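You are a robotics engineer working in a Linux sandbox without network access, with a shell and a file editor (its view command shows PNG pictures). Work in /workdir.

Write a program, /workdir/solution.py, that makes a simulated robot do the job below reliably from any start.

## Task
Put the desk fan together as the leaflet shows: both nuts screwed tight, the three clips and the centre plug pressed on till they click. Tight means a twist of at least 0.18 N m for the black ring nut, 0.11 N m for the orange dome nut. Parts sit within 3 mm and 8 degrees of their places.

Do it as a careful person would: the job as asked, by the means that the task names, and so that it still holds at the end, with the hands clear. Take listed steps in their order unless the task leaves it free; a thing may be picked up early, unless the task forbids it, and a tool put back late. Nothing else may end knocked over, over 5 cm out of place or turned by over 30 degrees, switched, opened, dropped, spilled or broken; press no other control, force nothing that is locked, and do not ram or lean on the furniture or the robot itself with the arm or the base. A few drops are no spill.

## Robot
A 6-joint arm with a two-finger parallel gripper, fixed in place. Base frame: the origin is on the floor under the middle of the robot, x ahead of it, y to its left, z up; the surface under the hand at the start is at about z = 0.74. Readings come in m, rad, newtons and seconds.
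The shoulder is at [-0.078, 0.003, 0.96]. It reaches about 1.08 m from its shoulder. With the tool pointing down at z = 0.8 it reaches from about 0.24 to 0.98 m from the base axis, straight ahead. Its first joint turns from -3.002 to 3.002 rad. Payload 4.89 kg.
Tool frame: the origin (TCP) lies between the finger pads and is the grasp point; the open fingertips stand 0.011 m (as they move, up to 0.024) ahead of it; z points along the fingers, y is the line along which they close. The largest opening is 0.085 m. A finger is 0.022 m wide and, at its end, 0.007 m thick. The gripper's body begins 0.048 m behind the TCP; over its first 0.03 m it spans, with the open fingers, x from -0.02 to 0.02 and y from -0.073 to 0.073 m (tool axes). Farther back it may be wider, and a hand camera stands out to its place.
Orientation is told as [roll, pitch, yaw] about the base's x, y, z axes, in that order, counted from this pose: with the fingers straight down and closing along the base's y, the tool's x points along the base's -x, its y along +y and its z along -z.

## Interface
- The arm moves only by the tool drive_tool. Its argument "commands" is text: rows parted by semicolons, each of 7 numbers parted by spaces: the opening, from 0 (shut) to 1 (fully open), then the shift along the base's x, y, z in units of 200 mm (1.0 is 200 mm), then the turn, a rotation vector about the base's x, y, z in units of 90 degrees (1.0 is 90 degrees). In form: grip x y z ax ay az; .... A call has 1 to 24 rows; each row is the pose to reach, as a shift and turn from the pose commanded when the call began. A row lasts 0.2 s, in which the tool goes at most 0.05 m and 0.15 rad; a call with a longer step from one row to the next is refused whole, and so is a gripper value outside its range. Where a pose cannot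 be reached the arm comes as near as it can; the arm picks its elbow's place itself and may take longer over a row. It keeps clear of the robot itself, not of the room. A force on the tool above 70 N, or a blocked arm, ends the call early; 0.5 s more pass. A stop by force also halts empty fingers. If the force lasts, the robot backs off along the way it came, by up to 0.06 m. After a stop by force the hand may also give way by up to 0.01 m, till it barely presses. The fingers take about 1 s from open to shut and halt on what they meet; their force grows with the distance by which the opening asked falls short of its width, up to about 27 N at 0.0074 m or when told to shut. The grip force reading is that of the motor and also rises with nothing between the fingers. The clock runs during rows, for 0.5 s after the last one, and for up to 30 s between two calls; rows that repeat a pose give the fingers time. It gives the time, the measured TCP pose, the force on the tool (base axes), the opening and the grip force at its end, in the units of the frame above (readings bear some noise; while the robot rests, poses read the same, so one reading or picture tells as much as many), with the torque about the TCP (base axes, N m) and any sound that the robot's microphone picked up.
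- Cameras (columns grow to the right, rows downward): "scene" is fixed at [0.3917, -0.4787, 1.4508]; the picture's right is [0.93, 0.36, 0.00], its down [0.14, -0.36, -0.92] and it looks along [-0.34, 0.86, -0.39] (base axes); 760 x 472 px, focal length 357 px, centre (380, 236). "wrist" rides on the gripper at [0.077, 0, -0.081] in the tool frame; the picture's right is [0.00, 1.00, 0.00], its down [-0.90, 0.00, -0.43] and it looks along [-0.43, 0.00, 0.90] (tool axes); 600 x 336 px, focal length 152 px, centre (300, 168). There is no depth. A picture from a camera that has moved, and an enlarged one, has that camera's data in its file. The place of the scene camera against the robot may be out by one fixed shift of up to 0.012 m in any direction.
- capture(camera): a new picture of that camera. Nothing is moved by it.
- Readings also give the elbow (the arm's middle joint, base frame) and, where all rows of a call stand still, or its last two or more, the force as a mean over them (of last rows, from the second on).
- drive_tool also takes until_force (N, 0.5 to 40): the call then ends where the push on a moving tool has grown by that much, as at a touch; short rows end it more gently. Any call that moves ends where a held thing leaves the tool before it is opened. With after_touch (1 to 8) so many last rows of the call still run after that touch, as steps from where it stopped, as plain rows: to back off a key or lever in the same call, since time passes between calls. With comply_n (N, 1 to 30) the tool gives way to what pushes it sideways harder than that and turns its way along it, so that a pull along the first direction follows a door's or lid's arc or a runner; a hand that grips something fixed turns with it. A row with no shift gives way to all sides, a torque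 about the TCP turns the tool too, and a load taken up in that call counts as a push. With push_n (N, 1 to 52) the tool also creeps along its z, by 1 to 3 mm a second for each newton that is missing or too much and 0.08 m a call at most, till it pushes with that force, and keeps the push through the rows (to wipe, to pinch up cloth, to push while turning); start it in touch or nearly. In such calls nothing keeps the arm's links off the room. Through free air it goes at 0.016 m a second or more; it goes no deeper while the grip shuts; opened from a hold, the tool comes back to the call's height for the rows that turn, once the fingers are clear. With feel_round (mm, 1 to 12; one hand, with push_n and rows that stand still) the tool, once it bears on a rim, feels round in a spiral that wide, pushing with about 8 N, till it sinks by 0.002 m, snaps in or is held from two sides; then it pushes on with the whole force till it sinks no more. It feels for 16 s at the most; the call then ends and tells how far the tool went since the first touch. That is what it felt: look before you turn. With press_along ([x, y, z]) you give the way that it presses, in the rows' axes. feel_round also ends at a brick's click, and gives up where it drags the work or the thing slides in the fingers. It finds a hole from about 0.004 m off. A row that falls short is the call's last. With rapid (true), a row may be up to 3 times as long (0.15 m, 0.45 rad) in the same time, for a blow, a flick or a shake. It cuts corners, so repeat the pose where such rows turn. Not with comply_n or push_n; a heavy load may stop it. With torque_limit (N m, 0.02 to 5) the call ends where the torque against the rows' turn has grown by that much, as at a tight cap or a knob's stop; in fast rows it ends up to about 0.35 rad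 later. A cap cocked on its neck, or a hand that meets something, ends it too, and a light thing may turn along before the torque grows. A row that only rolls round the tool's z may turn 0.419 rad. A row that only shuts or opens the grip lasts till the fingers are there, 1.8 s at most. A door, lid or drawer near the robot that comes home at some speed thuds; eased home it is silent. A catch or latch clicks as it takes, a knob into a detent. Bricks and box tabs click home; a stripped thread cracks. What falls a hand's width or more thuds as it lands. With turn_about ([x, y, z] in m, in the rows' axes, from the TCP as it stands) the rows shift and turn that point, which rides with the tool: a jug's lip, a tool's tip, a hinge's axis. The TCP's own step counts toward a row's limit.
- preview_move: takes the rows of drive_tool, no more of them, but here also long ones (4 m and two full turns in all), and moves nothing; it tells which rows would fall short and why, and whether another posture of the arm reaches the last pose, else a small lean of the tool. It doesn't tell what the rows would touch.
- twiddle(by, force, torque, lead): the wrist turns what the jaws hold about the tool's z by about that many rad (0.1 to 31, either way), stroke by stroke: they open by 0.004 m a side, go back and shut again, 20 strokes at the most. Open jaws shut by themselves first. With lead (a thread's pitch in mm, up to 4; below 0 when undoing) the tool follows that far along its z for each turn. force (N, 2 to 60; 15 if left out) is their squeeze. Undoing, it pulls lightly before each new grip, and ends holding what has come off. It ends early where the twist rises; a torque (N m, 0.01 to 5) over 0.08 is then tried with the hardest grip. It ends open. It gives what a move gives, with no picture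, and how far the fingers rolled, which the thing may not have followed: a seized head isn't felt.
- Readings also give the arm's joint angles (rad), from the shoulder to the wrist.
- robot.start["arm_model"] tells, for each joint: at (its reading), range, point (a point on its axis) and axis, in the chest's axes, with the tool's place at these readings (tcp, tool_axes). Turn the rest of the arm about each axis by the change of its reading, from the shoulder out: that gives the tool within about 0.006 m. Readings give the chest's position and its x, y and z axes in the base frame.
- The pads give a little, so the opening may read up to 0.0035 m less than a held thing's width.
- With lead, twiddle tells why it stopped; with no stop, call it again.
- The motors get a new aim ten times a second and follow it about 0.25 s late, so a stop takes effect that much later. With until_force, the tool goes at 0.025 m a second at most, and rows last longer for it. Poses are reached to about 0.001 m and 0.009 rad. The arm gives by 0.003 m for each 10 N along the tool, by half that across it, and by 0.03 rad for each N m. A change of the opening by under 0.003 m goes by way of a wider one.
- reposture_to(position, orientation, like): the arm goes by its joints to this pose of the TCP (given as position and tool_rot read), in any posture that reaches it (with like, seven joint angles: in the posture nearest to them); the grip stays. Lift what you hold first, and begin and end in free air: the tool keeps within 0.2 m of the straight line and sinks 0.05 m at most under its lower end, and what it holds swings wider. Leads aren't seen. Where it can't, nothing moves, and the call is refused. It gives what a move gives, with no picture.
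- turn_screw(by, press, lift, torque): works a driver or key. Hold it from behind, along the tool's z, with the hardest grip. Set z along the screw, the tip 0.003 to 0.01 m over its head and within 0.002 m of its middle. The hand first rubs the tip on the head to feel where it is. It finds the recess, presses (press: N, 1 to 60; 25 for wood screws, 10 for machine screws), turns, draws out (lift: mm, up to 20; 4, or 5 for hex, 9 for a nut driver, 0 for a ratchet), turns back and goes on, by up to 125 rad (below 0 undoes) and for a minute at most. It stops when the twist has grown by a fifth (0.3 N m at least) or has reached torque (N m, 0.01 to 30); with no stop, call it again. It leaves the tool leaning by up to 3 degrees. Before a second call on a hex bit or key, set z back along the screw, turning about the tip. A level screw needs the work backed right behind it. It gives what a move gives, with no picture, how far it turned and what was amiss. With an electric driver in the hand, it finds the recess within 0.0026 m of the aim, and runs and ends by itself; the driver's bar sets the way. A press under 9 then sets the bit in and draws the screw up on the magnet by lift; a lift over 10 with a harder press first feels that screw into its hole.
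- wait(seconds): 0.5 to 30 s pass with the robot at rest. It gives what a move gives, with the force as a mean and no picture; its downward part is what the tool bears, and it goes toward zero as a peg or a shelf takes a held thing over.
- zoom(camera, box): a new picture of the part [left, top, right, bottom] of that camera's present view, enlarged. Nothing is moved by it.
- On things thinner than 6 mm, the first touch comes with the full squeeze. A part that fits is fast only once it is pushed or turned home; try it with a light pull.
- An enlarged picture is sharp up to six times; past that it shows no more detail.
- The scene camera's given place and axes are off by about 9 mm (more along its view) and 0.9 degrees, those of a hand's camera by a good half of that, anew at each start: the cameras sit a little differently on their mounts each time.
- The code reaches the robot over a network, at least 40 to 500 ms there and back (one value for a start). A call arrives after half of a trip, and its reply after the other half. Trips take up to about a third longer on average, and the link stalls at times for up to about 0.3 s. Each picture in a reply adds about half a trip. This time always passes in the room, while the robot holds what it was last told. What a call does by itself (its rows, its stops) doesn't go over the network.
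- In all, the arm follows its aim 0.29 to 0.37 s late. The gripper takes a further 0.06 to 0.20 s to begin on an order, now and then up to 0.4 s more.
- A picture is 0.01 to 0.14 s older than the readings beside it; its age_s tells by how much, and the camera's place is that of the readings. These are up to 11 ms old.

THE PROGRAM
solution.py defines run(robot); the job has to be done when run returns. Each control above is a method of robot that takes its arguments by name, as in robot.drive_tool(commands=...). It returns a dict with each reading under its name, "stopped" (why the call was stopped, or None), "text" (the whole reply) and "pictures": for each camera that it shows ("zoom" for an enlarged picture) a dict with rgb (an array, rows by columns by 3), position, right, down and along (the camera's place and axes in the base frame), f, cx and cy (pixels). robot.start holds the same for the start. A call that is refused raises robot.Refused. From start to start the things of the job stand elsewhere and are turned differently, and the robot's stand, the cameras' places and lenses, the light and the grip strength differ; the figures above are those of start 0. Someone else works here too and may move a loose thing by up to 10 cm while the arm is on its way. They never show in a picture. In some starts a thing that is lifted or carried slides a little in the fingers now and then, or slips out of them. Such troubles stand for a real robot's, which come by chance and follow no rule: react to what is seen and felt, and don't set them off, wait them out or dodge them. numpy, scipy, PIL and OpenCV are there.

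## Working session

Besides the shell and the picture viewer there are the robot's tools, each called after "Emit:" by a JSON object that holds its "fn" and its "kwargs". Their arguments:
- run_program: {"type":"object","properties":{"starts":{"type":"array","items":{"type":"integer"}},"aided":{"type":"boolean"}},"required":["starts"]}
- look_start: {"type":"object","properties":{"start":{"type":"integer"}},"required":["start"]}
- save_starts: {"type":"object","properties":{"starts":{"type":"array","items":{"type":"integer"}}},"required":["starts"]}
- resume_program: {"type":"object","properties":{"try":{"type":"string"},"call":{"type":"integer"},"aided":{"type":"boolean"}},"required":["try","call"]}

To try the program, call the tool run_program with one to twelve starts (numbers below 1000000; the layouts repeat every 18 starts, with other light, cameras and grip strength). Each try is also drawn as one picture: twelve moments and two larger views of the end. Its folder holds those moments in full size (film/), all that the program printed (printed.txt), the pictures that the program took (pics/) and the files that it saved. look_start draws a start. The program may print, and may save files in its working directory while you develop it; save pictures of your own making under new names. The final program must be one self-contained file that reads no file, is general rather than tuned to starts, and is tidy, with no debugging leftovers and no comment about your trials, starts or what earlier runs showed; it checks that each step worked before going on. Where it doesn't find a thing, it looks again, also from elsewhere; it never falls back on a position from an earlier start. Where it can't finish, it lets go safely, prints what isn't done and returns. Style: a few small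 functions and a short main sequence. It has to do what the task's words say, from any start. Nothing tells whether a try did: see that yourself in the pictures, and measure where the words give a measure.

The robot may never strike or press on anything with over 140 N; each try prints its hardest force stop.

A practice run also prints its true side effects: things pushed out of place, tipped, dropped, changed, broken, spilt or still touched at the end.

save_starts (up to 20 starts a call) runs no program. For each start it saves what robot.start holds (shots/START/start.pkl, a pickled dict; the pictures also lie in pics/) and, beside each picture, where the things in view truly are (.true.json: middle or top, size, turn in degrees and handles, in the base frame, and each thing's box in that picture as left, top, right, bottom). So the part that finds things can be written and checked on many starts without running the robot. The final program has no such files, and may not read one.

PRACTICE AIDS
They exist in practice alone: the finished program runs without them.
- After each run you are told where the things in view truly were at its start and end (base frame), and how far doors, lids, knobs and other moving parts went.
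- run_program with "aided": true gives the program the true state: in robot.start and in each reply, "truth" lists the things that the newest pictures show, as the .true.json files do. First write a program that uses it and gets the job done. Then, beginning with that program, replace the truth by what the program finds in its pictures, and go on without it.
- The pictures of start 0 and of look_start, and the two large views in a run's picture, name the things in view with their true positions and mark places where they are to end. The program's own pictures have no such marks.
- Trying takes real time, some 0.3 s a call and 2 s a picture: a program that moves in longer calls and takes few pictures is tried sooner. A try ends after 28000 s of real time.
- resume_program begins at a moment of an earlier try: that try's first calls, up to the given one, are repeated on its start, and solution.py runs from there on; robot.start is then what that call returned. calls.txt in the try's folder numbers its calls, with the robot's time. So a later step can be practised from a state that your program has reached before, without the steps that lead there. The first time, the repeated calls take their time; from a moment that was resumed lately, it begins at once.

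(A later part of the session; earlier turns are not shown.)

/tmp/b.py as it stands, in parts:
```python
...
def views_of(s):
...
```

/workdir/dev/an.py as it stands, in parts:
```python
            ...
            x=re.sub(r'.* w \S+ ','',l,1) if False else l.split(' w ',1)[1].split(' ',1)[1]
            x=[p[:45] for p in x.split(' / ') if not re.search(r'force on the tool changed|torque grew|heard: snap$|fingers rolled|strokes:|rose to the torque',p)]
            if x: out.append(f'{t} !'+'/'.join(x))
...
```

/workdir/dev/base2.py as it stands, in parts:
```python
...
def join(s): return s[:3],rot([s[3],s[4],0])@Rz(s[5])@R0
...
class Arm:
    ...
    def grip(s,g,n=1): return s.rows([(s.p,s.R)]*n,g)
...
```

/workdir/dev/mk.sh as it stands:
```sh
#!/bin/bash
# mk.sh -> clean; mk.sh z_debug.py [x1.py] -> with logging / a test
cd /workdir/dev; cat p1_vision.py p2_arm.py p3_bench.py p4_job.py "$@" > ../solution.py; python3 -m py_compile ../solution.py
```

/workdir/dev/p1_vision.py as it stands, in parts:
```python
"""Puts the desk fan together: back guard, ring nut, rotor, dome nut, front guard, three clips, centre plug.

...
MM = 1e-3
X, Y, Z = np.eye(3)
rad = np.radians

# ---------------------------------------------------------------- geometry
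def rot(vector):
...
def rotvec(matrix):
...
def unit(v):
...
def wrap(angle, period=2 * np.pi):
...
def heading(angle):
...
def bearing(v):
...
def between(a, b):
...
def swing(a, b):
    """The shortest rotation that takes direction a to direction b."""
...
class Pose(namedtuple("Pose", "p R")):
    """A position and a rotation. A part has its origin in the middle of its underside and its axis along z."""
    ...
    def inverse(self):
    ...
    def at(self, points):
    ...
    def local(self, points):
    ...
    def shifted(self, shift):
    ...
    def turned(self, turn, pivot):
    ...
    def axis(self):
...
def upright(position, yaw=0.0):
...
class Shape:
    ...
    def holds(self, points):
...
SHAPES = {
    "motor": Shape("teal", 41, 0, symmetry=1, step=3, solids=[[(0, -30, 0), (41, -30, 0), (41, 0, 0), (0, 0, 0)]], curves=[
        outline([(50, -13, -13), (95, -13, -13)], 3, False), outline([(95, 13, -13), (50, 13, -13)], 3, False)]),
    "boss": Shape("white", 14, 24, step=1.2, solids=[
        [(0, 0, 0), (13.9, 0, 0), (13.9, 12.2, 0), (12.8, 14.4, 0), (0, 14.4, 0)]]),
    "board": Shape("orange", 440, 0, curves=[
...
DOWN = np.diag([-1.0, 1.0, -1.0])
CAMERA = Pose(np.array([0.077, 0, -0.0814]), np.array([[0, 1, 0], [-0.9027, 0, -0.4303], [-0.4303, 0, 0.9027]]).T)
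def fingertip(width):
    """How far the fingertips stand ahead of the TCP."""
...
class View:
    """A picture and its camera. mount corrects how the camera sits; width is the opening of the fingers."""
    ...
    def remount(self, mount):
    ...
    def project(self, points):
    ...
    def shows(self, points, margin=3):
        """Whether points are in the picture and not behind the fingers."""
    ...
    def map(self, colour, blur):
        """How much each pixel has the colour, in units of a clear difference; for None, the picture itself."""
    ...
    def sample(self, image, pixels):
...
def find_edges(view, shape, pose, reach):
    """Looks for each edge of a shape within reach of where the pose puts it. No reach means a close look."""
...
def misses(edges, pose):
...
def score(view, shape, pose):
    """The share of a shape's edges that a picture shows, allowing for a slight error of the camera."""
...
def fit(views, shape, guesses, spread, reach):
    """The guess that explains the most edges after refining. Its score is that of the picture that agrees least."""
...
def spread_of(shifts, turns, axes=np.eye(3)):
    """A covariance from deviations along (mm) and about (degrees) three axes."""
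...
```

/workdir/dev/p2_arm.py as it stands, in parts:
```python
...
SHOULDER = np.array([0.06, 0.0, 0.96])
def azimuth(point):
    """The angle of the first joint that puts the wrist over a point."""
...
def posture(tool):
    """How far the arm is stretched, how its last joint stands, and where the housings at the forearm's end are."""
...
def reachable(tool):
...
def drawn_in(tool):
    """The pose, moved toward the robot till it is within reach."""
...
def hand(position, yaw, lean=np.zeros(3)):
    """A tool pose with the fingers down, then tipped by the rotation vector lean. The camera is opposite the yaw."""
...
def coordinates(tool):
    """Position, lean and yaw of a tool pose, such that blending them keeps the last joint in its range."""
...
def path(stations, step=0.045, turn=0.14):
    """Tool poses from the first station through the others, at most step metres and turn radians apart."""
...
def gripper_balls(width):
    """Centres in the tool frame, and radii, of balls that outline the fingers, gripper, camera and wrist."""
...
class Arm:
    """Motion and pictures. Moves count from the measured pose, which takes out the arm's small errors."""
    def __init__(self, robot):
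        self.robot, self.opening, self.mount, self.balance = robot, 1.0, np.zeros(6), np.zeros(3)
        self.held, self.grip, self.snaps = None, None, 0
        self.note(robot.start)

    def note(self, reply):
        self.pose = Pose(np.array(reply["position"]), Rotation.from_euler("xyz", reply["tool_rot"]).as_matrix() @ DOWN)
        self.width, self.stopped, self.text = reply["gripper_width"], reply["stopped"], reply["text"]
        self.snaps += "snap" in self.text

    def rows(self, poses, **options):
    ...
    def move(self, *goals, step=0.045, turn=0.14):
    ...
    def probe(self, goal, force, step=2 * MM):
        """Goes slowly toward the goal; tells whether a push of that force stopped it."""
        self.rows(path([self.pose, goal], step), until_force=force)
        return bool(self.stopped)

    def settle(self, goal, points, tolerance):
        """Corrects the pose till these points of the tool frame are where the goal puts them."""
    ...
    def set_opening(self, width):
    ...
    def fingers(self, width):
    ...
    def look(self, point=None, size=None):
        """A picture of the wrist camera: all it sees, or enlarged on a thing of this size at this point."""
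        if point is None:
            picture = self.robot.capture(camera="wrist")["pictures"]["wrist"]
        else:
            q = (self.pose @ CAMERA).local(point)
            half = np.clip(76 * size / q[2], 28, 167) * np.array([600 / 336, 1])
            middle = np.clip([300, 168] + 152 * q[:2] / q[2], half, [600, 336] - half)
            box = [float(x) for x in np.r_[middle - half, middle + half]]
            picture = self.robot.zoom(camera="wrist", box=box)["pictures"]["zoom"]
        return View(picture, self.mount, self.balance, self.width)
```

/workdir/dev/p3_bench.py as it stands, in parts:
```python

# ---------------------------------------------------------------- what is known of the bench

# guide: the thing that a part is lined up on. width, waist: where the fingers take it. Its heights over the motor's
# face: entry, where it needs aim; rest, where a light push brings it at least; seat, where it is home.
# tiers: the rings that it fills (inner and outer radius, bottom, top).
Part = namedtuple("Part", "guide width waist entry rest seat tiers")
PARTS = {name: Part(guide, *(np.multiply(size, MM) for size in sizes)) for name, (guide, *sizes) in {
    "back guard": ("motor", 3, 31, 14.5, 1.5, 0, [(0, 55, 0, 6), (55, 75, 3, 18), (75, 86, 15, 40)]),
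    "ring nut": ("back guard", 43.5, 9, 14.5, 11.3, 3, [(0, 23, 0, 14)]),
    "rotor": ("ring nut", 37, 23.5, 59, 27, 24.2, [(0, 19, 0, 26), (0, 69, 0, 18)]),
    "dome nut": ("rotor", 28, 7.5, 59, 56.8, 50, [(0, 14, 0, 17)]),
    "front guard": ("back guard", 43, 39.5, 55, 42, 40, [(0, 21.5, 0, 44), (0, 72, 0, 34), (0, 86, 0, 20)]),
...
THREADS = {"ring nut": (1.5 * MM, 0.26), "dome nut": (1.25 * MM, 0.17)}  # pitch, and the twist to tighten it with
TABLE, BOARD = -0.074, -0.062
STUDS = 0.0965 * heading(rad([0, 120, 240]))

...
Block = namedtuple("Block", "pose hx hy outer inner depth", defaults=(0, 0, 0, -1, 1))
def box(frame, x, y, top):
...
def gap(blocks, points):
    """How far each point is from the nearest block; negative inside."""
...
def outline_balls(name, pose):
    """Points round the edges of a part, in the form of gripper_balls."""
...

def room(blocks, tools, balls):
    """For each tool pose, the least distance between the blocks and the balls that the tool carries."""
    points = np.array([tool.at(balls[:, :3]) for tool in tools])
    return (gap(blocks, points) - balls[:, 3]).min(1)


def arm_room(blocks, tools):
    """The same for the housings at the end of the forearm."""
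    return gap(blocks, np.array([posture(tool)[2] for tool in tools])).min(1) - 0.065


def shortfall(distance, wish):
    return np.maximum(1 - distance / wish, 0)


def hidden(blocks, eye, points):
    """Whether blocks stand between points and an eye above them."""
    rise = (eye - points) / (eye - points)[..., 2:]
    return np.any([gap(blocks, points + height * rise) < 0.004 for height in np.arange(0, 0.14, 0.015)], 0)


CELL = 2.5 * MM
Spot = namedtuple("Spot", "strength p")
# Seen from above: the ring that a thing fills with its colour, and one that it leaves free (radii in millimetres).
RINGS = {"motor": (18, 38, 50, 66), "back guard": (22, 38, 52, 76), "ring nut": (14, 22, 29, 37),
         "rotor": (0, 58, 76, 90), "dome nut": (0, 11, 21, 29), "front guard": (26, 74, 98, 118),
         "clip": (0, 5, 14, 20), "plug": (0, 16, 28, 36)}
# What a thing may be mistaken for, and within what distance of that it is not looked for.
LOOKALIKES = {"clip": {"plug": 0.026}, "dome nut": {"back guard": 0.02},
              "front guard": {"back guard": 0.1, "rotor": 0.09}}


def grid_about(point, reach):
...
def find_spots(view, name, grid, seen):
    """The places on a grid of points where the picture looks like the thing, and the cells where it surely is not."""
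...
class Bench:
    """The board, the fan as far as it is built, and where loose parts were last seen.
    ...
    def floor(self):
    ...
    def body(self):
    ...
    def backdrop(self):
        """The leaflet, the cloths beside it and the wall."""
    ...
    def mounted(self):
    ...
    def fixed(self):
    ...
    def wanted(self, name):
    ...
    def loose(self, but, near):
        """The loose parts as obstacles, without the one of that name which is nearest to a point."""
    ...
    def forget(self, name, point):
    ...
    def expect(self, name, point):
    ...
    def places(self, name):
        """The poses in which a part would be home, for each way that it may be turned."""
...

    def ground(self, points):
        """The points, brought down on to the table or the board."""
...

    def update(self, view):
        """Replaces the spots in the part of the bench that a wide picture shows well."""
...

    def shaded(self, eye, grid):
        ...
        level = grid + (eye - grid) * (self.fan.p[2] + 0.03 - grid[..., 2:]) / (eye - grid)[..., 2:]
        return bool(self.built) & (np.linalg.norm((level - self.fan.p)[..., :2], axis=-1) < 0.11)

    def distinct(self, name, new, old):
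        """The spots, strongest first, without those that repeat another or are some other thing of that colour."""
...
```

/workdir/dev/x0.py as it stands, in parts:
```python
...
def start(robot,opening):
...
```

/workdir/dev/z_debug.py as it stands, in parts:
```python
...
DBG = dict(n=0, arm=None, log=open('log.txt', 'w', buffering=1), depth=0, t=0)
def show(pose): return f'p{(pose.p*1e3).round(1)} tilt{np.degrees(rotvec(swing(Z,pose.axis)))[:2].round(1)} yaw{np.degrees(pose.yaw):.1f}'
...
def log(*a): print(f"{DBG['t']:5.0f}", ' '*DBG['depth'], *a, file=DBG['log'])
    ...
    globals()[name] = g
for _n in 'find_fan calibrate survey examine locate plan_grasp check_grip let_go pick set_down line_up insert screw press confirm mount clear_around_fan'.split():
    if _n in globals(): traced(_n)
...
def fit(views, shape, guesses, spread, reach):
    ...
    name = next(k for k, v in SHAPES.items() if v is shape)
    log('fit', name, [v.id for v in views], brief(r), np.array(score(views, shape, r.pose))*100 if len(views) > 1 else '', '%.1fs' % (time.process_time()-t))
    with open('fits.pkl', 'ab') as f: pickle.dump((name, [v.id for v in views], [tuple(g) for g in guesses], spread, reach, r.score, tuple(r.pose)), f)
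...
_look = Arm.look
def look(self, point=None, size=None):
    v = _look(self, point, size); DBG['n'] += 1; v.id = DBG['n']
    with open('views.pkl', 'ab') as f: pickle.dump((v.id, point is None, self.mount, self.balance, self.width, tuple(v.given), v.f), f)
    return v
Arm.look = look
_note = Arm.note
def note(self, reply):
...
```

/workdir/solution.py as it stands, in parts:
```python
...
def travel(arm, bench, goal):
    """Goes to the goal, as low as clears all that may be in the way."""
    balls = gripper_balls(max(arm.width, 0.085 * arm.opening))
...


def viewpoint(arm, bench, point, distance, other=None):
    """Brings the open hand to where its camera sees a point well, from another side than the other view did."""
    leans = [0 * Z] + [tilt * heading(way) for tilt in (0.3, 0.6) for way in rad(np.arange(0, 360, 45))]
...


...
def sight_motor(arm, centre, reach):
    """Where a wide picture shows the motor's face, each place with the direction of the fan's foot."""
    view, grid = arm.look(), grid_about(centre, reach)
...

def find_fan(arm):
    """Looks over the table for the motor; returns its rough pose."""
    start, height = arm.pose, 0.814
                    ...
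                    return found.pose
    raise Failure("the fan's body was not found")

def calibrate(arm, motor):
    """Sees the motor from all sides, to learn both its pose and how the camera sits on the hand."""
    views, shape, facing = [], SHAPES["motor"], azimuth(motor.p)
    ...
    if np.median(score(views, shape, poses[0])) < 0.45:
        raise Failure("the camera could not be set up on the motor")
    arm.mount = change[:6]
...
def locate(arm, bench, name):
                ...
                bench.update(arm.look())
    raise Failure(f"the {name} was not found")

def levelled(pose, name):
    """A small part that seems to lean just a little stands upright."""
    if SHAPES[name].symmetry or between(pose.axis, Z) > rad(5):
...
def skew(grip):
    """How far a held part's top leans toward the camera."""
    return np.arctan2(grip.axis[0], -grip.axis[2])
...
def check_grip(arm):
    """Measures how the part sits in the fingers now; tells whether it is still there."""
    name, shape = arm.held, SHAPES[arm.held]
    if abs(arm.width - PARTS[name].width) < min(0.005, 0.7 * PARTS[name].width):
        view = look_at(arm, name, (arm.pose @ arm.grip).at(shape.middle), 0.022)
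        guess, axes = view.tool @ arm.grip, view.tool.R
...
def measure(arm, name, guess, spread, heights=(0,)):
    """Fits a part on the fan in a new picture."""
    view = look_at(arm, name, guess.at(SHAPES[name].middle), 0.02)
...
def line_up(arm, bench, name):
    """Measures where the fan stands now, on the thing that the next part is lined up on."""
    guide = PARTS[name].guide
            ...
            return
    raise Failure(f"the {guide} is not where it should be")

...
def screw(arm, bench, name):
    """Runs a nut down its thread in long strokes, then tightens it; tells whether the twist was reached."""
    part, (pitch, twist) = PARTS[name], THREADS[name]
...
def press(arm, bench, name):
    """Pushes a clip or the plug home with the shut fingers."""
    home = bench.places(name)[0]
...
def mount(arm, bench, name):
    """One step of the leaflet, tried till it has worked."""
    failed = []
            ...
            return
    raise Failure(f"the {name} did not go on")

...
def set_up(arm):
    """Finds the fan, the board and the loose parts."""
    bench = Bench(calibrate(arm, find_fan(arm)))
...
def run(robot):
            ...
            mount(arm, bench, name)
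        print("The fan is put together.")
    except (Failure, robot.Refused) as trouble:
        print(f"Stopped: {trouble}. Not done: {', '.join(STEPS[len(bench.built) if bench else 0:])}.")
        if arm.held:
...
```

```bash
cd /workdir; python3 - <<'EOF'
p='dev/p2_arm.py'; s=open(p).read()
s=s.replace('''        self.robot, self.opening, self.mount, self.balance = robot, 1.0, np.zeros(6), np.zeros(3)
        self.held, self.grip, self.snaps = None, None, 0
''','''        self.robot, self.opening, self.mount = robot, 1.0, np.zeros(6)
        self.held, self.grip, self.clicks, self.pops = None, None, 0, 0
''')
s=s.replace('''        self.snaps += "snap" in self.text
''','''        heard = "".join(line for line in self.text.splitlines() if line.startswith("heard"))
        self.clicks += heard.count("snap") - heard.count("pop")
        self.pops += heard.count("pop")
''')
s=s.replace("return View(picture, self.mount, self.balance, self.width)","return View(picture, self.mount, self.width)")
s=s.replace('''        self.rows(path([self.pose, goal], step), until_force=force)
        return bool(self.stopped)
''','''        self.rows(path([self.pose, goal], step), until_force=force)
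        return bool(self.stopped)
''')
open(p,'w').write(s)

p='dev/p3_bench.py'; s=open(p).read()
a=s.index('def room('); b=s.index('def hidden(')
s=s[:a]+'''def room(blocks, tools, balls):
    """The least distance between the blocks and the balls that the tool carries, over several poses."""
    return (gap(blocks, np.array([tool.at(balls[:, :3]) for tool in tools])) - balls[:, 3]).min()


def arm_room(blocks, tools):
    """The same for the housings at the end of the forearm."""
    return gap(blocks, np.array([posture(tool)[2] for tool in tools])).min() - 0.065


def crowding(distance, wish):
    """A cost that rises from 0 at the wished distance to 1 at contact, and steeply beyond."""
    lack = np.maximum(1 - distance / wish, 0)
    return lack ** 2 + 4 * np.maximum(lack - 1, 0)


def cheapest(options, penalty):
    """Of (cost, option) pairs, the option whose cost and penalty add up to the least."""
    least, best = np.inf, None
    for cost, option in sorted(options, key=lambda pair: pair[0]):
        if cost >= least:
            break
        total = cost + penalty(option)
        if total < least:
            least, best = total, option
    if best is None:
        raise Failure("a place is out of the arm's reach")
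    return best


'''+s[b:]
s=s.replace('''    def update(self, view):''','''    def deck(self, points):
        """The points, brought down on to the fan, or else the ground."""
        low = self.ground(points)
        for height in np.arange(0, self.top(), 0.004):
            level = points * [1, 1, 0] + (self.fan.p[2] + height) * Z
            low = np.where(gap(self.body()[:2] + self.mounted(), level)[..., None] < MM, level, low)
        return low

    def update(self, view):''')
s=s.replace('''    def ground(self, points):''','''    def offset(self, name, pose):
        """How far a part is from its place: aside, above, and turned or tipped (in radians)."""
        home = min(self.places(name), key=lambda place: abs(wrap(place.yaw - pose.yaw)))
        turn = abs(wrap(home.yaw - pose.yaw)) if "guard" in name else 0
        return np.linalg.norm((pose.p - home.p)[:2]), (pose.p - home.p)[2], max(turn, between(pose.axis, Z))

    def from_axis(self, points):
        return np.linalg.norm((points - self.fan.p)[..., :2], axis=-1)

    def ground(self, points):''')
s=s.replace("return bool(self.built) & (np.linalg.norm((level - self.fan.p)[..., :2], axis=-1) < 0.11)","return bool(self.built) & (self.from_axis(level) < 0.11)")
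s=s.replace('''
# ---------------------------------------------------------------- what is known of the bench
''','''
# ---------------------------------------------------------------- what is known of the bench


class Failure(Exception):
    """The job cannot go on."""

''')
open(p,'w').write(s)
EOF
cat > dev/p4_job.py <<'EOF'

# ---------------------------------------------------------------- getting about and looking


def carried(arm):
    """The balls that outline the hand and what it holds."""
    balls = gripper_balls(max(arm.width, 0.085 * arm.opening))
    return np.r_[balls, outline_balls(arm.held, arm.grip)] if arm.held else balls


def travel(arm, bench, goal):
    """Goes to the goal, as low as clears all that may be in the way."""
    fan = Block(upright(bench.board.p + bench.top() * Z), outer=0.11 if bench.built else 0.05)
    blocks = bench.body() + bench.backdrop()[:1] + [fan, box(bench.board, (-2, 2), (-2, 2), BOARD + 0.048)]
    lowest = min(arm.pose.p[2], goal.p[2], bench.board.p[2] + 0.25)
    for level in np.arange(lowest, bench.board.p[2] + 0.3, 0.01):
        ends = [drawn_in(end.shifted(max(level - end.p[2], 0) * Z)) for end in (arm.pose, goal)]
        route = path(ends[:1] + ends, 0.02)
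        if min(room(blocks, route, carried(arm)), arm_room(blocks, route)) > 0.008:
            break
    arm.move(*ends, goal, step=0.03 if arm.held else 0.045)


def viewpoint(arm, bench, point, distance, other=None):
    """Brings the open hand to where its camera sees a point well, from another side than the other view did."""
    blocks, here, options = bench.fixed() + bench.floor(), coordinates(arm.pose), []
    covering = [block for block in bench.fixed() if gap([block], point) > 0.02]
    for yaw in rad(np.arange(0, 360, 20)):
        for lean in [0 * Z] + [tilt * heading(way) for tilt in (0.3, 0.6) for way in rad(np.arange(0, 360, 45))]:
            tool = drawn_in(hand(point, yaw, lean) @ upright(-distance * Z))
            cost = np.linalg.norm(lean) + 0.15 * abs(coordinates(tool)[5] - here[5])
            if other:
                cost += 4 * crowding(between(unit(tool.at(CAMERA.p) - point), unit(other.camera.p - point)), 0.7)
            if abs(posture(tool)[1]) < 2.8:
                options.append((cost + 20 * np.linalg.norm(tool.local(point) - distance * Z), tool))

    def penalty(tool):
        nearest = min(room(blocks, [tool], gripper_balls(0.085)), arm_room(blocks, [tool]))
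        return 5 * crowding(nearest, 0.015) + 0.5 * hidden(covering, tool.at(CAMERA.p), point + 0.012 * SIDES).sum()

    arm.set_opening(0.085)
    travel(arm, bench, cheapest(options, penalty))


def look_at(arm, name, point, margin=0.012):
    return arm.look(point, 2.4 * SHAPES[name].radius + margin)


def sight_motor(arm, centre, reach):
    """Where a wide picture shows the motor's face, each place with the direction of the fan's foot."""
    view, grid = arm.look(), grid_about(centre, reach)
    ways = rad(np.arange(0, 360, 2))
    for spot in find_spots(view, "motor", grid, view.shows(grid))[0][:3]:
        rays = spot.p - 0.01 * Z + np.arange(0.052, 0.11, 0.003)[:, None, None] * heading(ways)
        teal = (view.sample(view.map("teal", 0.6), view.project(rays)) * view.shows(rays)).mean(0)
        yield upright(spot.p, ways[sum(np.roll(teal, k) for k in range(-6, 7)).argmax()])


def find_fan(arm):
    """Looks over the table for the motor; returns its rough pose."""
    ahead = bearing(arm.pose.p - SHOULDER)
    for side in (0, 0.6, -0.6, 1.2, -1.2):
        position = SHOULDER + 0.45 * heading(ahead + side) + 0.16 * Z
        arm.move(hand(position, azimuth(position)))
        for sighting in list(sight_motor(arm, np.r_[position[:2], TABLE_TOP - TABLE], 0.6)):
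            facing = azimuth(sighting.p)
            arm.move(drawn_in(hand(sighting.p + 0.24 * Z + 0.06 * heading(facing), facing)))
            for guess in sight_motor(arm, sighting.p, 0.2):
                found = fit([arm.look(guess.p, 0.2)], SHAPES["motor"], [guess], spread_of(10, (1, 1, 5)), 0.008)
                if found.score > 0.4:
                    return upright(found.pose.p, found.pose.yaw)
    raise Failure("the fan's body was not found")


# For each picture of the motor: the hand's turn, its lean to the side, and the motor's place in the tool frame.
CALIBRATION = [(0, 0, (0, 0, 0.3)), (-1.5, -0.6, (0, 0, 0.1)), (-1.5, 0.6, (0.1, 0, 0.06)), (0, 0.6, (0.05, -0.13, 0.1)),
               (0, -0.6, (0.05, 0.13, 0.1)), (1.5, -0.6, (0, 0, 0.1)), (1.5, 0, (0, 0, 0.1))]


def calibrate(arm, motor):
    """Sees the motor from all sides, to learn both its pose and how the camera sits on the hand."""
    views, facing = [], azimuth(motor.p)
    for turn, lean, offset in CALIBRATION:
        tool = hand(motor.p, facing + turn, lean * heading(facing)) @ upright(-np.array(offset))
        travel(arm, Bench(motor), drawn_in(tool))
        views.append(arm.look(motor.p, 0.14))
    poses = [fit([view], SHAPES["motor"], [motor], spread_of(8, (1, 1, 3)), 0.008).pose for view in views]
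    change, scale = np.zeros(12), np.r_[[0.01] * 3, [0.02] * 3, [0.02] * 3, 0.003, 0.003, 0.1]

    def apply(change):
        for view in views:
            view.remount(change[:6])
        return motor.turned(rot(change[9:]), motor.p).shifted(change[6:9])

    def errors(change):
        pose = apply(change)
        return np.concatenate([misses(e, pose) * e.strength for e in edges if e] + [change / scale])

    for _ in range(4):
        edges = [find_edges(view, SHAPES[name], pose, 0) for view, pose in zip(views, poses) for name in ("motor", "boss")]
        change = least_squares(errors, change, loss="cauchy", f_scale=0.7, x_scale=scale).x
        poses = [apply(change)] * len(views)
    if np.median([score(view, SHAPES["boss"], poses[0]) for view in views]) < 0.4:
        raise Failure("the camera could not be set up on the motor")
    arm.mount = change[:6]
    return upright(poses[0].p, poses[0].yaw)


# Places over the board and turns of the hand from which the bench is looked over; the second set peers under the fan.
SURVEYS = [[(-0.03, 0.29, 0), (-0.06, 0, 0), (0.15, -0.08, 90), (-0.03, -0.29, 0)],
           [(0.08, -0.42, 90), (-0.13, -0.22, 0), (-0.13, 0.22, 0), (0.08, 0.42, -90), (0.12, 0.1, -90), (0, -0.15, 90)]]


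def survey(arm, bench, stations):
    """Takes wide pictures from high over the board and notes what they show."""
    views = []
    arm.set_opening(0.085)
    for x, y, turn in stations:
        travel(arm, bench, drawn_in(hand(bench.board.at(np.array([x, y, 0.2])), bench.board.yaw + rad(turn))))
        views.append(arm.look())
        bench.update(views[-1])
    return views


def attitudes(name, point):
    """Guesses for a part that lies on the surface at a point: upright, overturned, tipped or on its side."""
    shape = SHAPES[name]
    if shape.symmetry:
        turns = [rot(yaw * Z) @ rot(flip * X) for flip in (0, np.pi)
                 for yaw in np.arange(0, 2 * np.pi / shape.symmetry, 0.3 if flip else 0.2)]
    else:
        turns = [rot(rad(tilt) * heading(way)) for tilt, count in ((0, 1), (28, 6), (90, 8), (160, 4))
                 for way in np.arange(count) * 2 * np.pi / count]
    poses = [Pose(point - turn @ shape.middle, turn) for turn in turns]
    return [pose.shifted((point[2] - outline_balls(name, pose)[:, 2].min()) * Z) for pose in poses]


def identify(views, name, point):
    """The best fit of a part that lies, in whatever way, on the surface near a point."""
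    shape, spread = SHAPES[name], spread_of(10, 15)
    reach = min(0.004 + 0.2 * shape.radius, 0.014)
    best = fit(views, shape, attitudes(name, point), spread, reach).pose
    best = fit(views, shape, [best.shifted(0.7 * reach * way) for way in (0 * Z, Z, -Z, *SIDES)], spread, reach).pose
    again = [pose.shifted(best.at(shape.middle) - pose.at(shape.middle)) for pose in attitudes(name, point)]
    if shape.symmetry:
        again += [best @ upright(0 * Z, turn) for turn in np.arange(0.2, 2 * np.pi / shape.symmetry, 0.2)]
    return fit(views, shape, [best] + again, spread, reach / 2)


def stand_off(name):
    """From how far a part is looked at."""
    return 0.075 + 0.45 * SHAPES[name].radius


def seen_on_bench(arm, bench, name):
    """Goes to the likeliest spots of a part; yields the ground there if a near picture bears the spot out."""
    tried = []
    for _ in range(6):
        spots = [s.p for s in bench.spots[name] if all(np.linalg.norm(s.p - p) > 0.015 for p in tried)]
        if not spots or len(tried) > 1:
            return
        viewpoint(arm, bench, spots[0], stand_off(name))
        bench.update(arm.look())
        near = [s.p for s in bench.spots[name] if np.linalg.norm(s.p - spots[0]) < 0.012 + 0.4 * SHAPES[name].radius]
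        if near:
            tried.append(near[0])
            yield bench.ground(near[0])
            bench.update(arm.look())


def seen_on_fan(arm, bench, name):
    """Looks down on the fan; yields the places where a part may have come to lie on it, or its own place."""
    shape, home = SHAPES[name], bench.places(name)[0].p
    viewpoint(arm, bench, bench.fan.p + bench.top() * Z, 0.09)
    view, deck = arm.look(), bench.deck(grid_about(bench.fan.p, 0.15 + shape.radius))
    grid = deck + shape.middle
    spots = bench.distinct(name, find_spots(view, name, grid, view.shows(grid))[0], [])
    points = [spot.p - shape.middle for spot in spots if spot.p[2] > bench.fan.p[2] and spot.strength > 0.5][:2]
    for point in points + [home + 0.003 * Z]:
        viewpoint(arm, bench, point + shape.middle, stand_off(name))
        yield point


def sightings(arm, bench, name, astray):
    """Yields places where a part may lie, searching more and more widely; the fan comes first if it went astray there."""
    if astray:
        yield from seen_on_fan(arm, bench, name)
    yield from seen_on_bench(arm, bench, name)
    for stations in 2 * SURVEYS:
        survey(arm, bench, stations)
        yield from seen_on_bench(arm, bench, name)
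        if stations is SURVEYS[0]:
            yield from seen_on_fan(arm, bench, name)


def locate(arm, bench, name, astray=False):
    """Finds a part; returns its pose and two close pictures of it."""
    shape = SHAPES[name]
    for point in sightings(arm, bench, name, astray):
        views = [look_at(arm, name, point + shape.middle, 0.03)]
        viewpoint(arm, bench, point + shape.middle, stand_off(name), views[0])
        views.append(look_at(arm, name, point + shape.middle, 0.03))
        found = identify(views, name, point)
        if found.score > 0.42:
            bench.expect(name, found.pose.at(shape.middle))
            return levelled(name, found.pose), views
    raise Failure(f"the {name} was not found")


def levelled(name, pose):
    """A small part that seems to lean just a little stands upright."""
    if SHAPES[name].symmetry or between(pose.axis, Z) > rad(5):
        return pose
    return pose.turned(swing(pose.axis, Z), pose.at(SHAPES[name].middle))


# ---------------------------------------------------------------- taking and setting down

# How far the hand may lean with its camera up and with its camera down, and how far the fingertips reach past a waist.
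CAMERA_UP, CAMERA_DOWN, BITE = rad(62), rad(28), 4 * MM


def skew(grip):
    """How far a held part's top leans toward the camera."""
    return np.arctan2(grip.axis[0], -grip.axis[2])


def fit_to_mount(name, angle):
    return abs(angle) < (0.2 if name == "clip" else 0.45)


def rim_grasps(part):
    """Grasps on the back guard's rim, between its tabs."""
    tip = fingertip(0)
    for way in rad([45, 75, 165, 195, 285, 315]):
        for side in (1, -1):
            place = part @ upright(0.0839 * heading(way) + PARTS["back guard"].waist * Z, way + side * np.pi / 2)
            for lean in (0, 0.2, -0.2):
                yield 3 * abs(lean), place @ Pose(0 * Z, rot(lean * Y) @ DOWN) @ upright((BITE - tip) * Z)


def waist_grasps(name, part):
    """Grasps across a round part. One that leans far from its axis means setting it down and taking it anew."""
    spec, level = PARTS[name], unit(np.cross(Z, part.axis + 1e-6 * X))
    part = Pose(part.at(spec.waist * Z), np.array([np.cross(level, part.axis), level, part.axis]).T)
    for lean in rad([0, 8, -8, 16, -16, 24, -24, 35, 48, 60, 70, 78, 90, -90, 105, -105, 120, 135, 152, 165, 180]):
        direct = fit_to_mount(name, lean)
        cost = 2 * abs(lean) if direct else 2.5 + 4 * max(lean - CAMERA_UP - 0.3, 0) + 6 * (lean < -CAMERA_DOWN)
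        liked = 3 if name == "clip" or not direct else 0
        for roll in rad(np.arange(0, 360, 10)):
            place = part @ Pose(0 * Z, rot(roll * Z) @ rot(lean * Y) @ DOWN)
            slant, uneven = between(-place.axis, Z), abs(place.R[2, 1])
            if slant < CAMERA_UP + 0.05 and uneven < 0.4:
                for aside in (liked, 6.5, -3.5, -6.5):
                    for bite, extra in ((BITE, 0), (1.5 * MM, 0.7)):
                        yield (cost + slant ** 2 + uneven + extra + 0.15 * abs(aside - liked),
                               place @ upright([aside * MM, 0, bite - fingertip(spec.width)]))


def before(grasp):
    """Where the hand waits before a grasp."""
    return grasp @ upright(-(0.028 + 0.06 * between(-grasp.axis, Z) ** 2) * Z)


def plan_grasp(bench, name, part, failed):
    """The best grasp that has room and is unlike those that failed, with the opening to go in with."""
    blocks, width = bench.fixed() + bench.loose(name, part.p), PARTS[name].width
    grasps = rim_grasps(part) if name == "back guard" else waist_grasps(name, part)
    options = [(cost + 0.15 * abs(posture(tool)[1]) + extra, (tool, width + play)) for cost, tool in grasps
               if reachable(tool) for play, extra in ((0.012, 0), (0.007, 0.3))]

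    def penalty(option):
        tool, balls = option[0], np.r_[gripper_balls(option[1]), gripper_balls(width)[:16]]
        way_in = [drawn_in(before(tool).shifted(rise * Z)) for rise in (0, 0.04, 0.08)]
        likeness = [np.linalg.norm(rotvec(tool.R @ old.R.T)) for old in failed if np.linalg.norm(old.p - tool.p) < 0.03]
        return (6 * crowding(room(blocks, [tool], balls), 0.009) + 3 * crowding(room(bench.floor(), [tool], balls), 0.003)
                + 6 * crowding(room(blocks, way_in, balls), 0.006) + sum(3 * crowding(angle, 0.8) for angle in likeness)
                + 6 * crowding(arm_room(blocks + bench.floor(), [tool] + way_in), 0.02))

    return cheapest(options, penalty)


def check_grip(arm, fresh=False):
    """Measures how the part sits in the fingers now; tells whether it is still there.

    One picture tells little of a small part's distance, so it counts as unmoved unless the picture says otherwise.
    """
    name, shape = arm.held, SHAPES[arm.held]
    if abs(arm.width - PARTS[name].width) > min(0.005, 0.7 * PARTS[name].width):
        return False
    view = look_at(arm, name, (arm.pose @ arm.grip).at(shape.middle), 0.022)
    guess, axes = view.tool @ arm.grip, view.tool.R
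    if name != "back guard":
        guess = guess.shifted(-arm.grip.at(PARTS[name].waist * Z)[1] * axes[:, 1])
    slides = [guess.shifted(axes @ [x, 0, z] * MM) for x in (0, -5, 5) for z in (0, -5, 5)]
    if shape.symmetry:
        slides += [guess.turned(rot(turn * Z), view.tool.p) for turn in (-0.1, 0.1)]
        found = fit([view], shape, slides, spread_of(8, 8), 0.006)
    else:
        slides += [guess.turned(rot(turn * axes[:, 1]), guess.at(shape.middle)) for turn in (-0.4, 0.4)]
        found = fit([view], shape, slides, spread_of((5, 0.2, 5), (1, 10, 1), axes), 0.003)
        steady = fit([view], shape, [guess], spread_of((0.3 if fresh else 0.03, 0.2, 0.01), (0.5, 0.15, 1), axes), 0.001)
        found = steady if steady.score > 0.8 * found.score else found
    if found.score > 0.3:
        arm.grip = view.tool.inverse() @ found.pose
    return found.score > 0.3


def let_go(arm):
    """Opens a little and draws back."""
    name, arm.held = arm.held, None
    arm.fingers(PARTS[name].width + 0.012)
    arm.move(drawn_in((arm.pose @ upright(-0.026 * Z)).shifted(0.012 * Z)), step=0.015)


def pick(arm, bench, name, part, views, failed):
    """Takes a part that was found in these pictures; tells whether it is in the fingers."""
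    shape, waist = SHAPES[name], PARTS[name].waist * Z
    grasp, opening = plan_grasp(bench, name, part, failed)
    arm.set_opening(opening)
    travel(arm, bench, drawn_in(before(grasp)))
    found = fit(views + [look_at(arm, name, part.at(shape.middle))], shape, [part], spread_of(2, 3), 0.002)
    if found.score < 0.25:
        return False
    grasp = grasp.shifted(found.pose.at(waist) - part.at(waist))
    if not arm.probe(grasp, 3, 3 * MM):
        arm.settle(grasp, fingertip(opening) * Z[None], 1.1 * MM)
    arm.held, arm.grip = name, arm.pose.inverse() @ levelled(name, found.pose)
    if np.linalg.norm(arm.pose.p - grasp.p) < 0.003:
        arm.fingers(0)
        arm.grip = arm.pose.inverse() @ levelled(name, found.pose)
        if check_grip(arm, fresh=True):
            bench.forget(name, part.at(shape.middle))
            arm.move(drawn_in(before(grasp.shifted(0.004 * Z))), step=0.01)
            return True
    failed.append(grasp)
    arm.held = None
    arm.fingers(opening)
    arm.move(drawn_in(before(grasp)), step=0.015)
    return False


def free_spots(arm, bench):
    """Places on the board or table for the held part, with costs; the way there should lead over no guard."""
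    radius, blocks = SHAPES[arm.held].radius, bench.fixed() + bench.loose(None, arm.pose.p)
    grid = bench.ground(bench.board.at(np.array([(x, y, 0) for x in np.arange(-0.215, 0.15, 0.03)
                                                 for y in np.arange(-0.39, 0.4, 0.03)])))
    cost = 2 * np.linalg.norm(grid - arm.pose.p, axis=1) + 4 * crowding(gap(blocks, grid + 0.013 * Z), radius + 0.05)
    cost += 8 * crowding(np.abs(bench.board.local(grid)[:, 0] + 0.125), radius + 0.03)
    cost += 20 * crowding(bench.from_axis(grid), radius + 0.19)
    cost += 30 * np.maximum(np.abs(np.linalg.norm((grid - SHOULDER)[:, :2], axis=1) - 0.62) - 0.16, 0)
    for spot in bench.spots["back guard"][:bench.wanted("back guard")]:
        cost += np.linalg.norm((np.linspace(arm.pose.p, grid, 12) - spot.p)[..., :2], axis=2).min(0) < 0.1
    return [(cost[index], grid[index]) for index in np.argsort(cost)[:25]]


def set_down(arm, bench):
    """Puts the held part on a free spot, as near upright as the hand can turn it; tells whether it got there."""
    name, angle = arm.held, skew(arm.grip)
    lean = np.clip(angle - 0.2 * (angle > 0.8), -CAMERA_DOWN, CAMERA_UP) if angle > -0.9 else 0
    blocks, load = bench.fixed() + bench.loose(None, arm.pose.p), outline_balls(name, arm.grip)[:, :3]
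    options, here = [], coordinates(arm.pose)[5]
    for cost, spot in free_spots(arm, bench):
        for turn in rad(np.arange(-150, 151, 15)):
            tool = Pose(0 * Z, rot((azimuth(spot) + turn) * Z) @ rot(lean * Y) @ DOWN)
            tool = tool.shifted(spot - np.r_[tool.at(load).mean(0)[:2], tool.at(load)[:, 2].min()])
            if reachable(tool):
                sideways = min(abs(angle), 1) * abs(abs(turn) - np.pi / 2)
                options.append((cost + 0.05 * abs(coordinates(tool)[5] - here) + sideways, tool))

    def penalty(tool):
        tools = [tool, tool @ upright(-0.03 * Z)]
        return (5 * crowding(room(blocks, tools, gripper_balls(arm.width + 0.012)), 0.03)
                + 5 * crowding(arm_room(blocks + bench.floor(), tools), 0.04))

    goal = cheapest(options, penalty)
    travel(arm, bench, goal.shifted(0.015 * Z))
    arrived = check_grip(arm)
    if arm.width > MM:
        arm.move(goal.shifted(0.015 * Z), step=0.01) if arm.stopped else None
        arm.probe(goal.shifted(-0.012 * Z), 2.5)
        bench.expect(name, (arm.pose @ arm.grip).at(SHAPES[name].middle))
    let_go(arm)
    return arrived


# ---------------------------------------------------------------- putting the parts on


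def measure(arm, name, guess, spread, rises=(0,)):
    """Fits a part on the fan in a new picture."""
    view = look_at(arm, name, guess.at(SHAPES[name].middle), 0.02)
    return fit([view], SHAPES[name], [guess.shifted(rise * MM * Z) for rise in rises], spread, 0.004)


def line_up(arm, bench, name):
    """Measures where the fan stands now, on the thing that the next part is lined up on."""
    guide, other = PARTS[name].guide, None
    for _ in range(3):
        viewpoint(arm, bench, bench.fan.p + bench.top() * Z, 0.07, other)
        view = look_at(arm, guide, bench.fan.p + SHAPES[guide].middle + PARTS[guide].seat * Z, 0.02)
        known = dict(bench.built)[guide]
        turns = np.arange(0, 1.25, 0.2) if guide == "rotor" else [0]
        found = fit([view], SHAPES[guide], [known @ upright(0 * Z, turn) for turn in turns],
                    spread_of((3, 3, 0.1), (0.1, 0.1, 3)), 0.004)
        if found.score > 0.4:
            turn = wrap(found.pose.yaw - bench.fan.yaw - np.pi, 2 * np.pi / 3) if "guard" in guide else 0
            bench.fan = upright(np.r_[found.pose.p[:2], bench.fan.p[2]], bench.fan.yaw + turn)
            return
        other = view
    raise Failure(f"the {guide} is not where it should be")


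def best_place(arm, bench):
    """Of the ways that the held part may be turned on the fan, the one that suits the hand."""
    options = []
    for place in bench.places(arm.held):
        tool = place @ arm.grip.inverse()
        cost = 9 * (not reachable(tool)) + 0.1 * abs(posture(tool)[1])
        if arm.held == "clip":  # The pads stand out on one side of it, which must face away from the guard.
            cost += 3 * between(-np.sign(arm.grip.p[0]) * tool.R[:, 0], unit((place.p - bench.fan.p) * [1, 1, 0]))
        options.append((cost, place))
    blocks, balls = bench.body() + bench.backdrop(), gripper_balls(arm.width + 0.012)
    return cheapest(options, lambda place: crowding(room(blocks, [place @ arm.grip.inverse()], balls), 0.012))


def insert(arm, bench):
    """Carries the held part to the fan and slips it on; tells whether it went on. A clip must also click."""
    name, clicks = arm.held, arm.clicks
    part, home = PARTS[name], best_place(arm, bench)
    points = 0.06 * SIDES * ("guard" in name)

    def tool_at(height):
        return home.shifted((height - part.seat) * Z) @ arm.grip.inverse()

    travel(arm, bench, tool_at(bench.top() + 0.012))
    for force in (4, 7, 10):
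        if not check_grip(arm) or not fit_to_mount(name, skew(arm.grip)):
            return False
        arm.move(tool_at(part.entry + 0.003), step=0.015)
        arm.settle(tool_at(part.entry + 0.003), arm.grip.at(points), 0.5 * MM)
        arm.probe(tool_at(part.seat - 0.002), force, (2 if part.entry - part.rest > 0.01 else 1) * MM)
        if arm.clicks == clicks and not check_grip(arm):
            return False
        is_on = bench.fan.local((arm.pose @ arm.grip).p)[2] < part.rest + 1.2 * MM
        if is_on and name in CLICKING and arm.clicks == clicks:
            arm.probe(tool_at(part.seat - 0.006), 22, MM)
        if arm.clicks > clicks or is_on and name != "clip":
            return True
        arm.move(tool_at(part.entry + 0.008), step=0.01)
    return False


def take_hold(arm, bench, name, height, roll):
    """Sets the open fingers about a nut on its thread, the last joint at roll; returns the nut's height, if it is there."""
    part = PARTS[name]
    found = measure(arm, name, upright(bench.fan.p + height * Z), spread_of((1, 1, 3), 1), (0, -2))
    if found.score < 0.35 or bench.from_axis(found.pose.p) > 0.005:
        return None
    tool = hand(found.pose.p + (part.waist - BITE + fingertip(part.width)) * Z, azimuth(found.pose.p) - roll)
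    arm.roll(roll - posture(arm.pose)[1])
    if np.linalg.norm(tool.p - arm.pose.p) > 0.004:
        arm.move(tool, step=0.01)
    arm.settle(tool, np.array([0.02 * Z, -0.02 * Z]), 0.8 * MM)
    return (found.pose.p - bench.fan.p)[2]


def screw(arm, bench, name):
    """Runs a nut down its thread in long strokes, then tightens it; tells whether the twist was reached."""
    part, (pitch, twist) = PARTS[name], THREADS[name]
    height, over = part.rest, bench.fan.p + (bench.top() + 0.03) * Z
    arm.set_opening(part.width + 0.009)
    if bench.from_axis(arm.pose.p) > 0.02:
        travel(arm, bench, hand(over, azimuth(over)))
    arm.move(hand(np.r_[over[:2], arm.pose.p[2]], coordinates(arm.pose)[5]))
    for _ in range(16):
        if (height := take_hold(arm, bench, name, height, -2.7)) is None:
            return False
        arm.fingers(part.width - 0.0045)
        arm.roll(5.4, 0.86 * pitch + 0.4 * MM, torque_limit=0.07)
        is_down = arm.stopped and height < part.seat + 0.003
        if arm.stopped and not is_down:  # It binds too early: back to the thread's start.
            arm.roll(-2.7 - posture(arm.pose)[1], -0.5 * pitch)
        arm.fingers(part.width + 0.009)
        if is_down:
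            break
    else:
        return False
    for _ in range(4):
        if take_hold(arm, bench, name, part.seat, np.clip(posture(arm.pose)[1], -1.5, 0.5)) is None:
            return False
        arm.note(arm.robot.twiddle(by=6.3, force=15, torque=twist, lead=pitch / MM))
        if "rose to the torque" in arm.text:
            return True
    return False


def press(arm, bench, name, home):
    """Pushes a clip or the plug home with the shut fingers."""
    outward = 0.003 * unit((home.p - bench.fan.p) * [1, 1, 0]) * (name == "clip")
    top = home.p + outward + (SHAPES[name].height + fingertip(0)) * Z
    tool = hand(top, bearing(outward) + np.pi if name == "clip" else azimuth(top))
    tool = tool if reachable(tool) else tool @ upright(0 * Z, np.pi)
    arm.set_opening(0)
    travel(arm, bench, tool.shifted(0.016 * Z))
    arm.fingers(0)
    arm.probe(tool.shifted(-0.01 * Z), 25, MM)
    arm.move(tool.shifted(0.016 * Z))


def confirm(arm, bench, name):
    """Looks, from up to three sides, whether a part is home; if so it counts as built."""
    shape, home, view = SHAPES[name], bench.places(name)[0], None
    turns = np.arange(0, 1.25, 0.2) if name == "rotor" else [0]
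    guesses = [home @ upright(rise * MM * Z, turn) for rise in (0, 4) for turn in turns]
    spread = spread_of((3, 3, 5), 6) if shape.symmetry else spread_of((0.7, 0.7, 4), 1)
    views = []
    for _ in range(3):
        viewpoint(arm, bench, home.at(shape.height * Z), 0.055, views[-1] if views else None)
        views.append(look_at(arm, name, home.at(shape.middle), 0.025))
        found = fit(views[-2:], shape, guesses, spread, 0.005)
        aside, above, turn = bench.offset(name, found.pose)
        if found.score > 0.4 and aside < 0.004 and abs(above) < 0.002 and turn < 0.1:
            bench.built.append((name, upright(np.r_[found.pose.p[:2], home.p[2]], found.pose.yaw)))
            return True
    return False


def put_on(arm, bench, name, astray, failed):
    """Finds a part and brings it to its place on the fan, unless it lies there; tells whether it is on."""
    part, views = locate(arm, bench, name, astray)
    aside, above, turn = bench.offset(name, part)
    if aside < 0.004 and abs(above) < PARTS[name].rest - PARTS[name].seat + 0.0015 and turn < 0.15:
        bench.forget(name, part.p)
        return True
    if not pick(arm, bench, name, part, views, failed):
        return False
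    if fit_to_mount(name, skew(arm.grip)) and insert(arm, bench):
        let_go(arm)
        return True
    if arm.width > MM:
        set_down(arm, bench)
    arm.held = None
    return False


def mount(arm, bench, name):
    """One step of the leaflet, tried till it has worked."""
    failed, clicks = [], arm.clicks
    for attempt in range(12):
        astray = attempt > 0 and bench.from_axis(arm.pose.p) < 0.14 + SHAPES[name].radius
        if bench.built and attempt % 3 == 0 and not astray:
            line_up(arm, bench, name)
        if not put_on(arm, bench, name, astray, failed):
            continue
        if name in THREADS and not screw(arm, bench, name):
            continue
        if name in CLICKING and arm.clicks <= clicks:
            press(arm, bench, name, bench.places(name)[0])
        if confirm(arm, bench, name):
            return
    raise Failure(f"the {name} did not go on")


def in_the_way(bench):
    """The small parts that the guards would come to cover, or that lie in the back guard."""
    basket = [spot.p for spot in bench.spots["back guard"][:1]]
    return [(name, spot.p) for name in ("ring nut", "dome nut", "clip", "plug") for spot in bench.spots[name][:bench.wanted(name)]
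            if spot.strength > 1 and (bench.from_axis(spot.p) < 0.118 + SHAPES[name].radius
                                      or any(np.linalg.norm((spot.p - p)[:2]) < 0.075 for p in basket))]


def clear_around_fan(arm, bench):
    """Moves the parts aside that are in the way."""
    failed = []
    for _ in range(8):
        if not in_the_way(bench):
            return
        name, point = in_the_way(bench)[0]
        bench.expect(name, point)
        if pick(arm, bench, name, *locate(arm, bench, name), failed) and not set_down(arm, bench):
            survey(arm, bench, SURVEYS[0])


def set_up(arm):
    """Finds the fan, the board and the loose parts."""
    bench = Bench(calibrate(arm, find_fan(arm)))
    views = survey(arm, bench, SURVEYS[0])
    bench.board = fit(views, SHAPES["board"], [bench.fan], spread_of((2, 2, 0.01), (0.01, 0.01, 2)), 0.015).pose
    return bench


STEPS = ["back guard", "ring nut", "rotor", "dome nut", "front guard", "clip", "clip", "clip", "plug"]


def run(robot):
    arm, bench = Arm(robot), None
    try:
        bench = set_up(arm)
        clear_around_fan(arm, bench)
        for name in STEPS:
            mount(arm, bench, name)
        if arm.clicks < 4:
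            for name, pose in bench.built[-4:]:
                press(arm, bench, name, pose)
        print("The fan is put together.")
    except (Failure, robot.Refused) as trouble:
        print(f"Stopped: {trouble}. Not done: {', '.join(STEPS[len(bench.built) if bench else 0:])}.")
        if arm.held:
            set_down(arm, bench)
    arm.move(drawn_in(arm.pose.shifted(0.06 * Z)))
EOF
python3 - <<'EOF'
p='/workdir/dev/p3_bench.py'; s=open(p).read()
s=s.replace("TABLE, BOARD = -0.074, -0.062\n","CLICKING = (\"clip\", \"plug\")\nTABLE_TOP = 0.74\nTABLE, BOARD = -0.074, -0.062  # from the motor's face\n")
open(p,'w').write(s)
p='/workdir/dev/p1_vision.py'; s=open(p).read()
s=s.replace("X, Y, Z = np.eye(3)\n","X, Y, Z = np.eye(3)\nSIDES = np.array([X, Y, -X, -Y])\n")
open(p,'w').write(s)
p='/workdir/dev/p2_arm.py'; s=open(p).read()
s=s.replace("self.held, self.grip, self.clicks, self.pops = None, None, 0, 0","self.held, self.grip, self.clicks = None, None, 0").replace('''        self.pops += heard.count("pop")\n''','')
open(p,'w').write(s)
p='/workdir/dev/z_debug.py'; s=open(p).read()
s=s.replace("'find_fan calibrate survey examine locate plan_grasp","'find_fan calibrate survey seen_on_fan locate put_on plan_grasp")
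s=s.replace("np.array(score(views, shape, r.pose))*100","np.array([score(v, shape, r.pose) for v in views])*100").replace("self.mount, self.balance,","self.mount, 0,")
s=s.replace("    v = _look(self, point, size); DBG['n'] += 1; v.id = DBG['n']\n","    v = _look(self, point, size); DBG['n'] += 1; v.id = DBG['n']\n    d = np.linalg.norm(v.tool.at(.03*Z) - self.pose.at(.03*Z))\n    if d > .0003: log('moved', v.id, '%.1f' % (d*1e3))\n")
open(p,'w').write(s)
EOF
dev/mk.sh z_debug.py
cat > /tmp/a.py <<'EOF'
exec(open('/tmp/b.py').read())
class A: pass
for s in ['36','40','47','50','52']:
    V,F=views_of(s); arm=None; line=[]
    for n,ids,gs,sp,reach,sc,p in F:
        if len(ids)==3 and n in('clip','plug','dome nut','ring nut'):
            part=levelled(n,fit([V[i] for i in ids],SHAPES[n],[p],spread_of(2,3),.002).pose); cur=n; k=0; last=ids[-1]
            if line: print(s,*line)
            line=[n]; continue
        if len(ids)==1 and line and n==cur and ids[0]==last+1 and abs(V[ids[0]].width-PARTS[n].width)<.004 and k<4:
            v=V[ids[0]]; last=ids[0]
            if k==0: arm=A(); arm.held=n; arm.grip=v.tool.inverse()@part; g0=arm.grip
            arm.pose=v.tool; arm.width=v.width; arm.look=lambda *a:v
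            ok=check_grip(arm,k==0); k+=1; d=(arm.grip.p-g0.p)*1e3
            line.append(f'{ids[0]}:'+('.' if ok and np.hypot(d[0],d[2])<.5 and abs(skew(arm.grip)-skew(g0))<.03 else f'{ok} {d[0]:.1f} {d[2]:.1f} {np.degrees(skew(arm.grip)-skew(g0)):.0f}'))
EOF
python3 /tmp/a.py | awk '{printf "%s | ", $0}'
```

```text
36 ring nut 19:. 20:. | 36 clip 25:. | 36 ring nut 39:. 40:. 41:. | 36 dome nut 67:. 68:. 69:. | 36 clip 94:. 95:. 96:. | 40 ring nut 28:. 29:. 30:. | 40 dome nut 54:. 55:. 56:. | 40 clip | 40 clip 84:. 85:. | 40 clip 90:. 91:. 92:. | 40 clip 99:. 100:. 101:. | 40 clip 108:. 109:. 110:. | 40 plug | 40 plug | 47 ring nut 18:. 19:. | 47 ring nut 33:. 34:. 35:. | 47 dome nut 61:True -0.6 0.0 -0 62:True -0.5 0.0 -0 63:True -0.5 0.0 -0 | 47 clip 87:. 88:. 89:. | 47 clip 96:. 97:. 98:. 99:. | 47 clip | 47 clip 111:. 112:. 113:. | 50 ring nut 28:. 29:. 30:. 31:. | 50 dome nut | 50 dome nut 72:True -2.7 3.1 3 73:True -2.7 3.1 3 74:True -2.7 3.1 3 | 50 clip 99:. 100:. 101:. | 50 clip 108:. 109:. 110:. | 50 clip 116:. 117:. 118:. | 50 clip 133:. 134:. | 50 clip 139:. | 50 clip | 50 clip | 50 clip | 50 clip | 50 clip | 50 clip | 52 ring nut 28:. 29:. 30:True 2.0 0.1 -0 | 52 dome nut 64:. 65:. 66:. | 52 clip 90:. | 52 clip | 52 clip | 52 clip 105:. 106:. | 52 clip 111:True -0.5 -0.0 -0 112:. 113:. | 52 clip 120:. 121:. 122:. | 52 clip 129:. 130:. 131:. | 
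```

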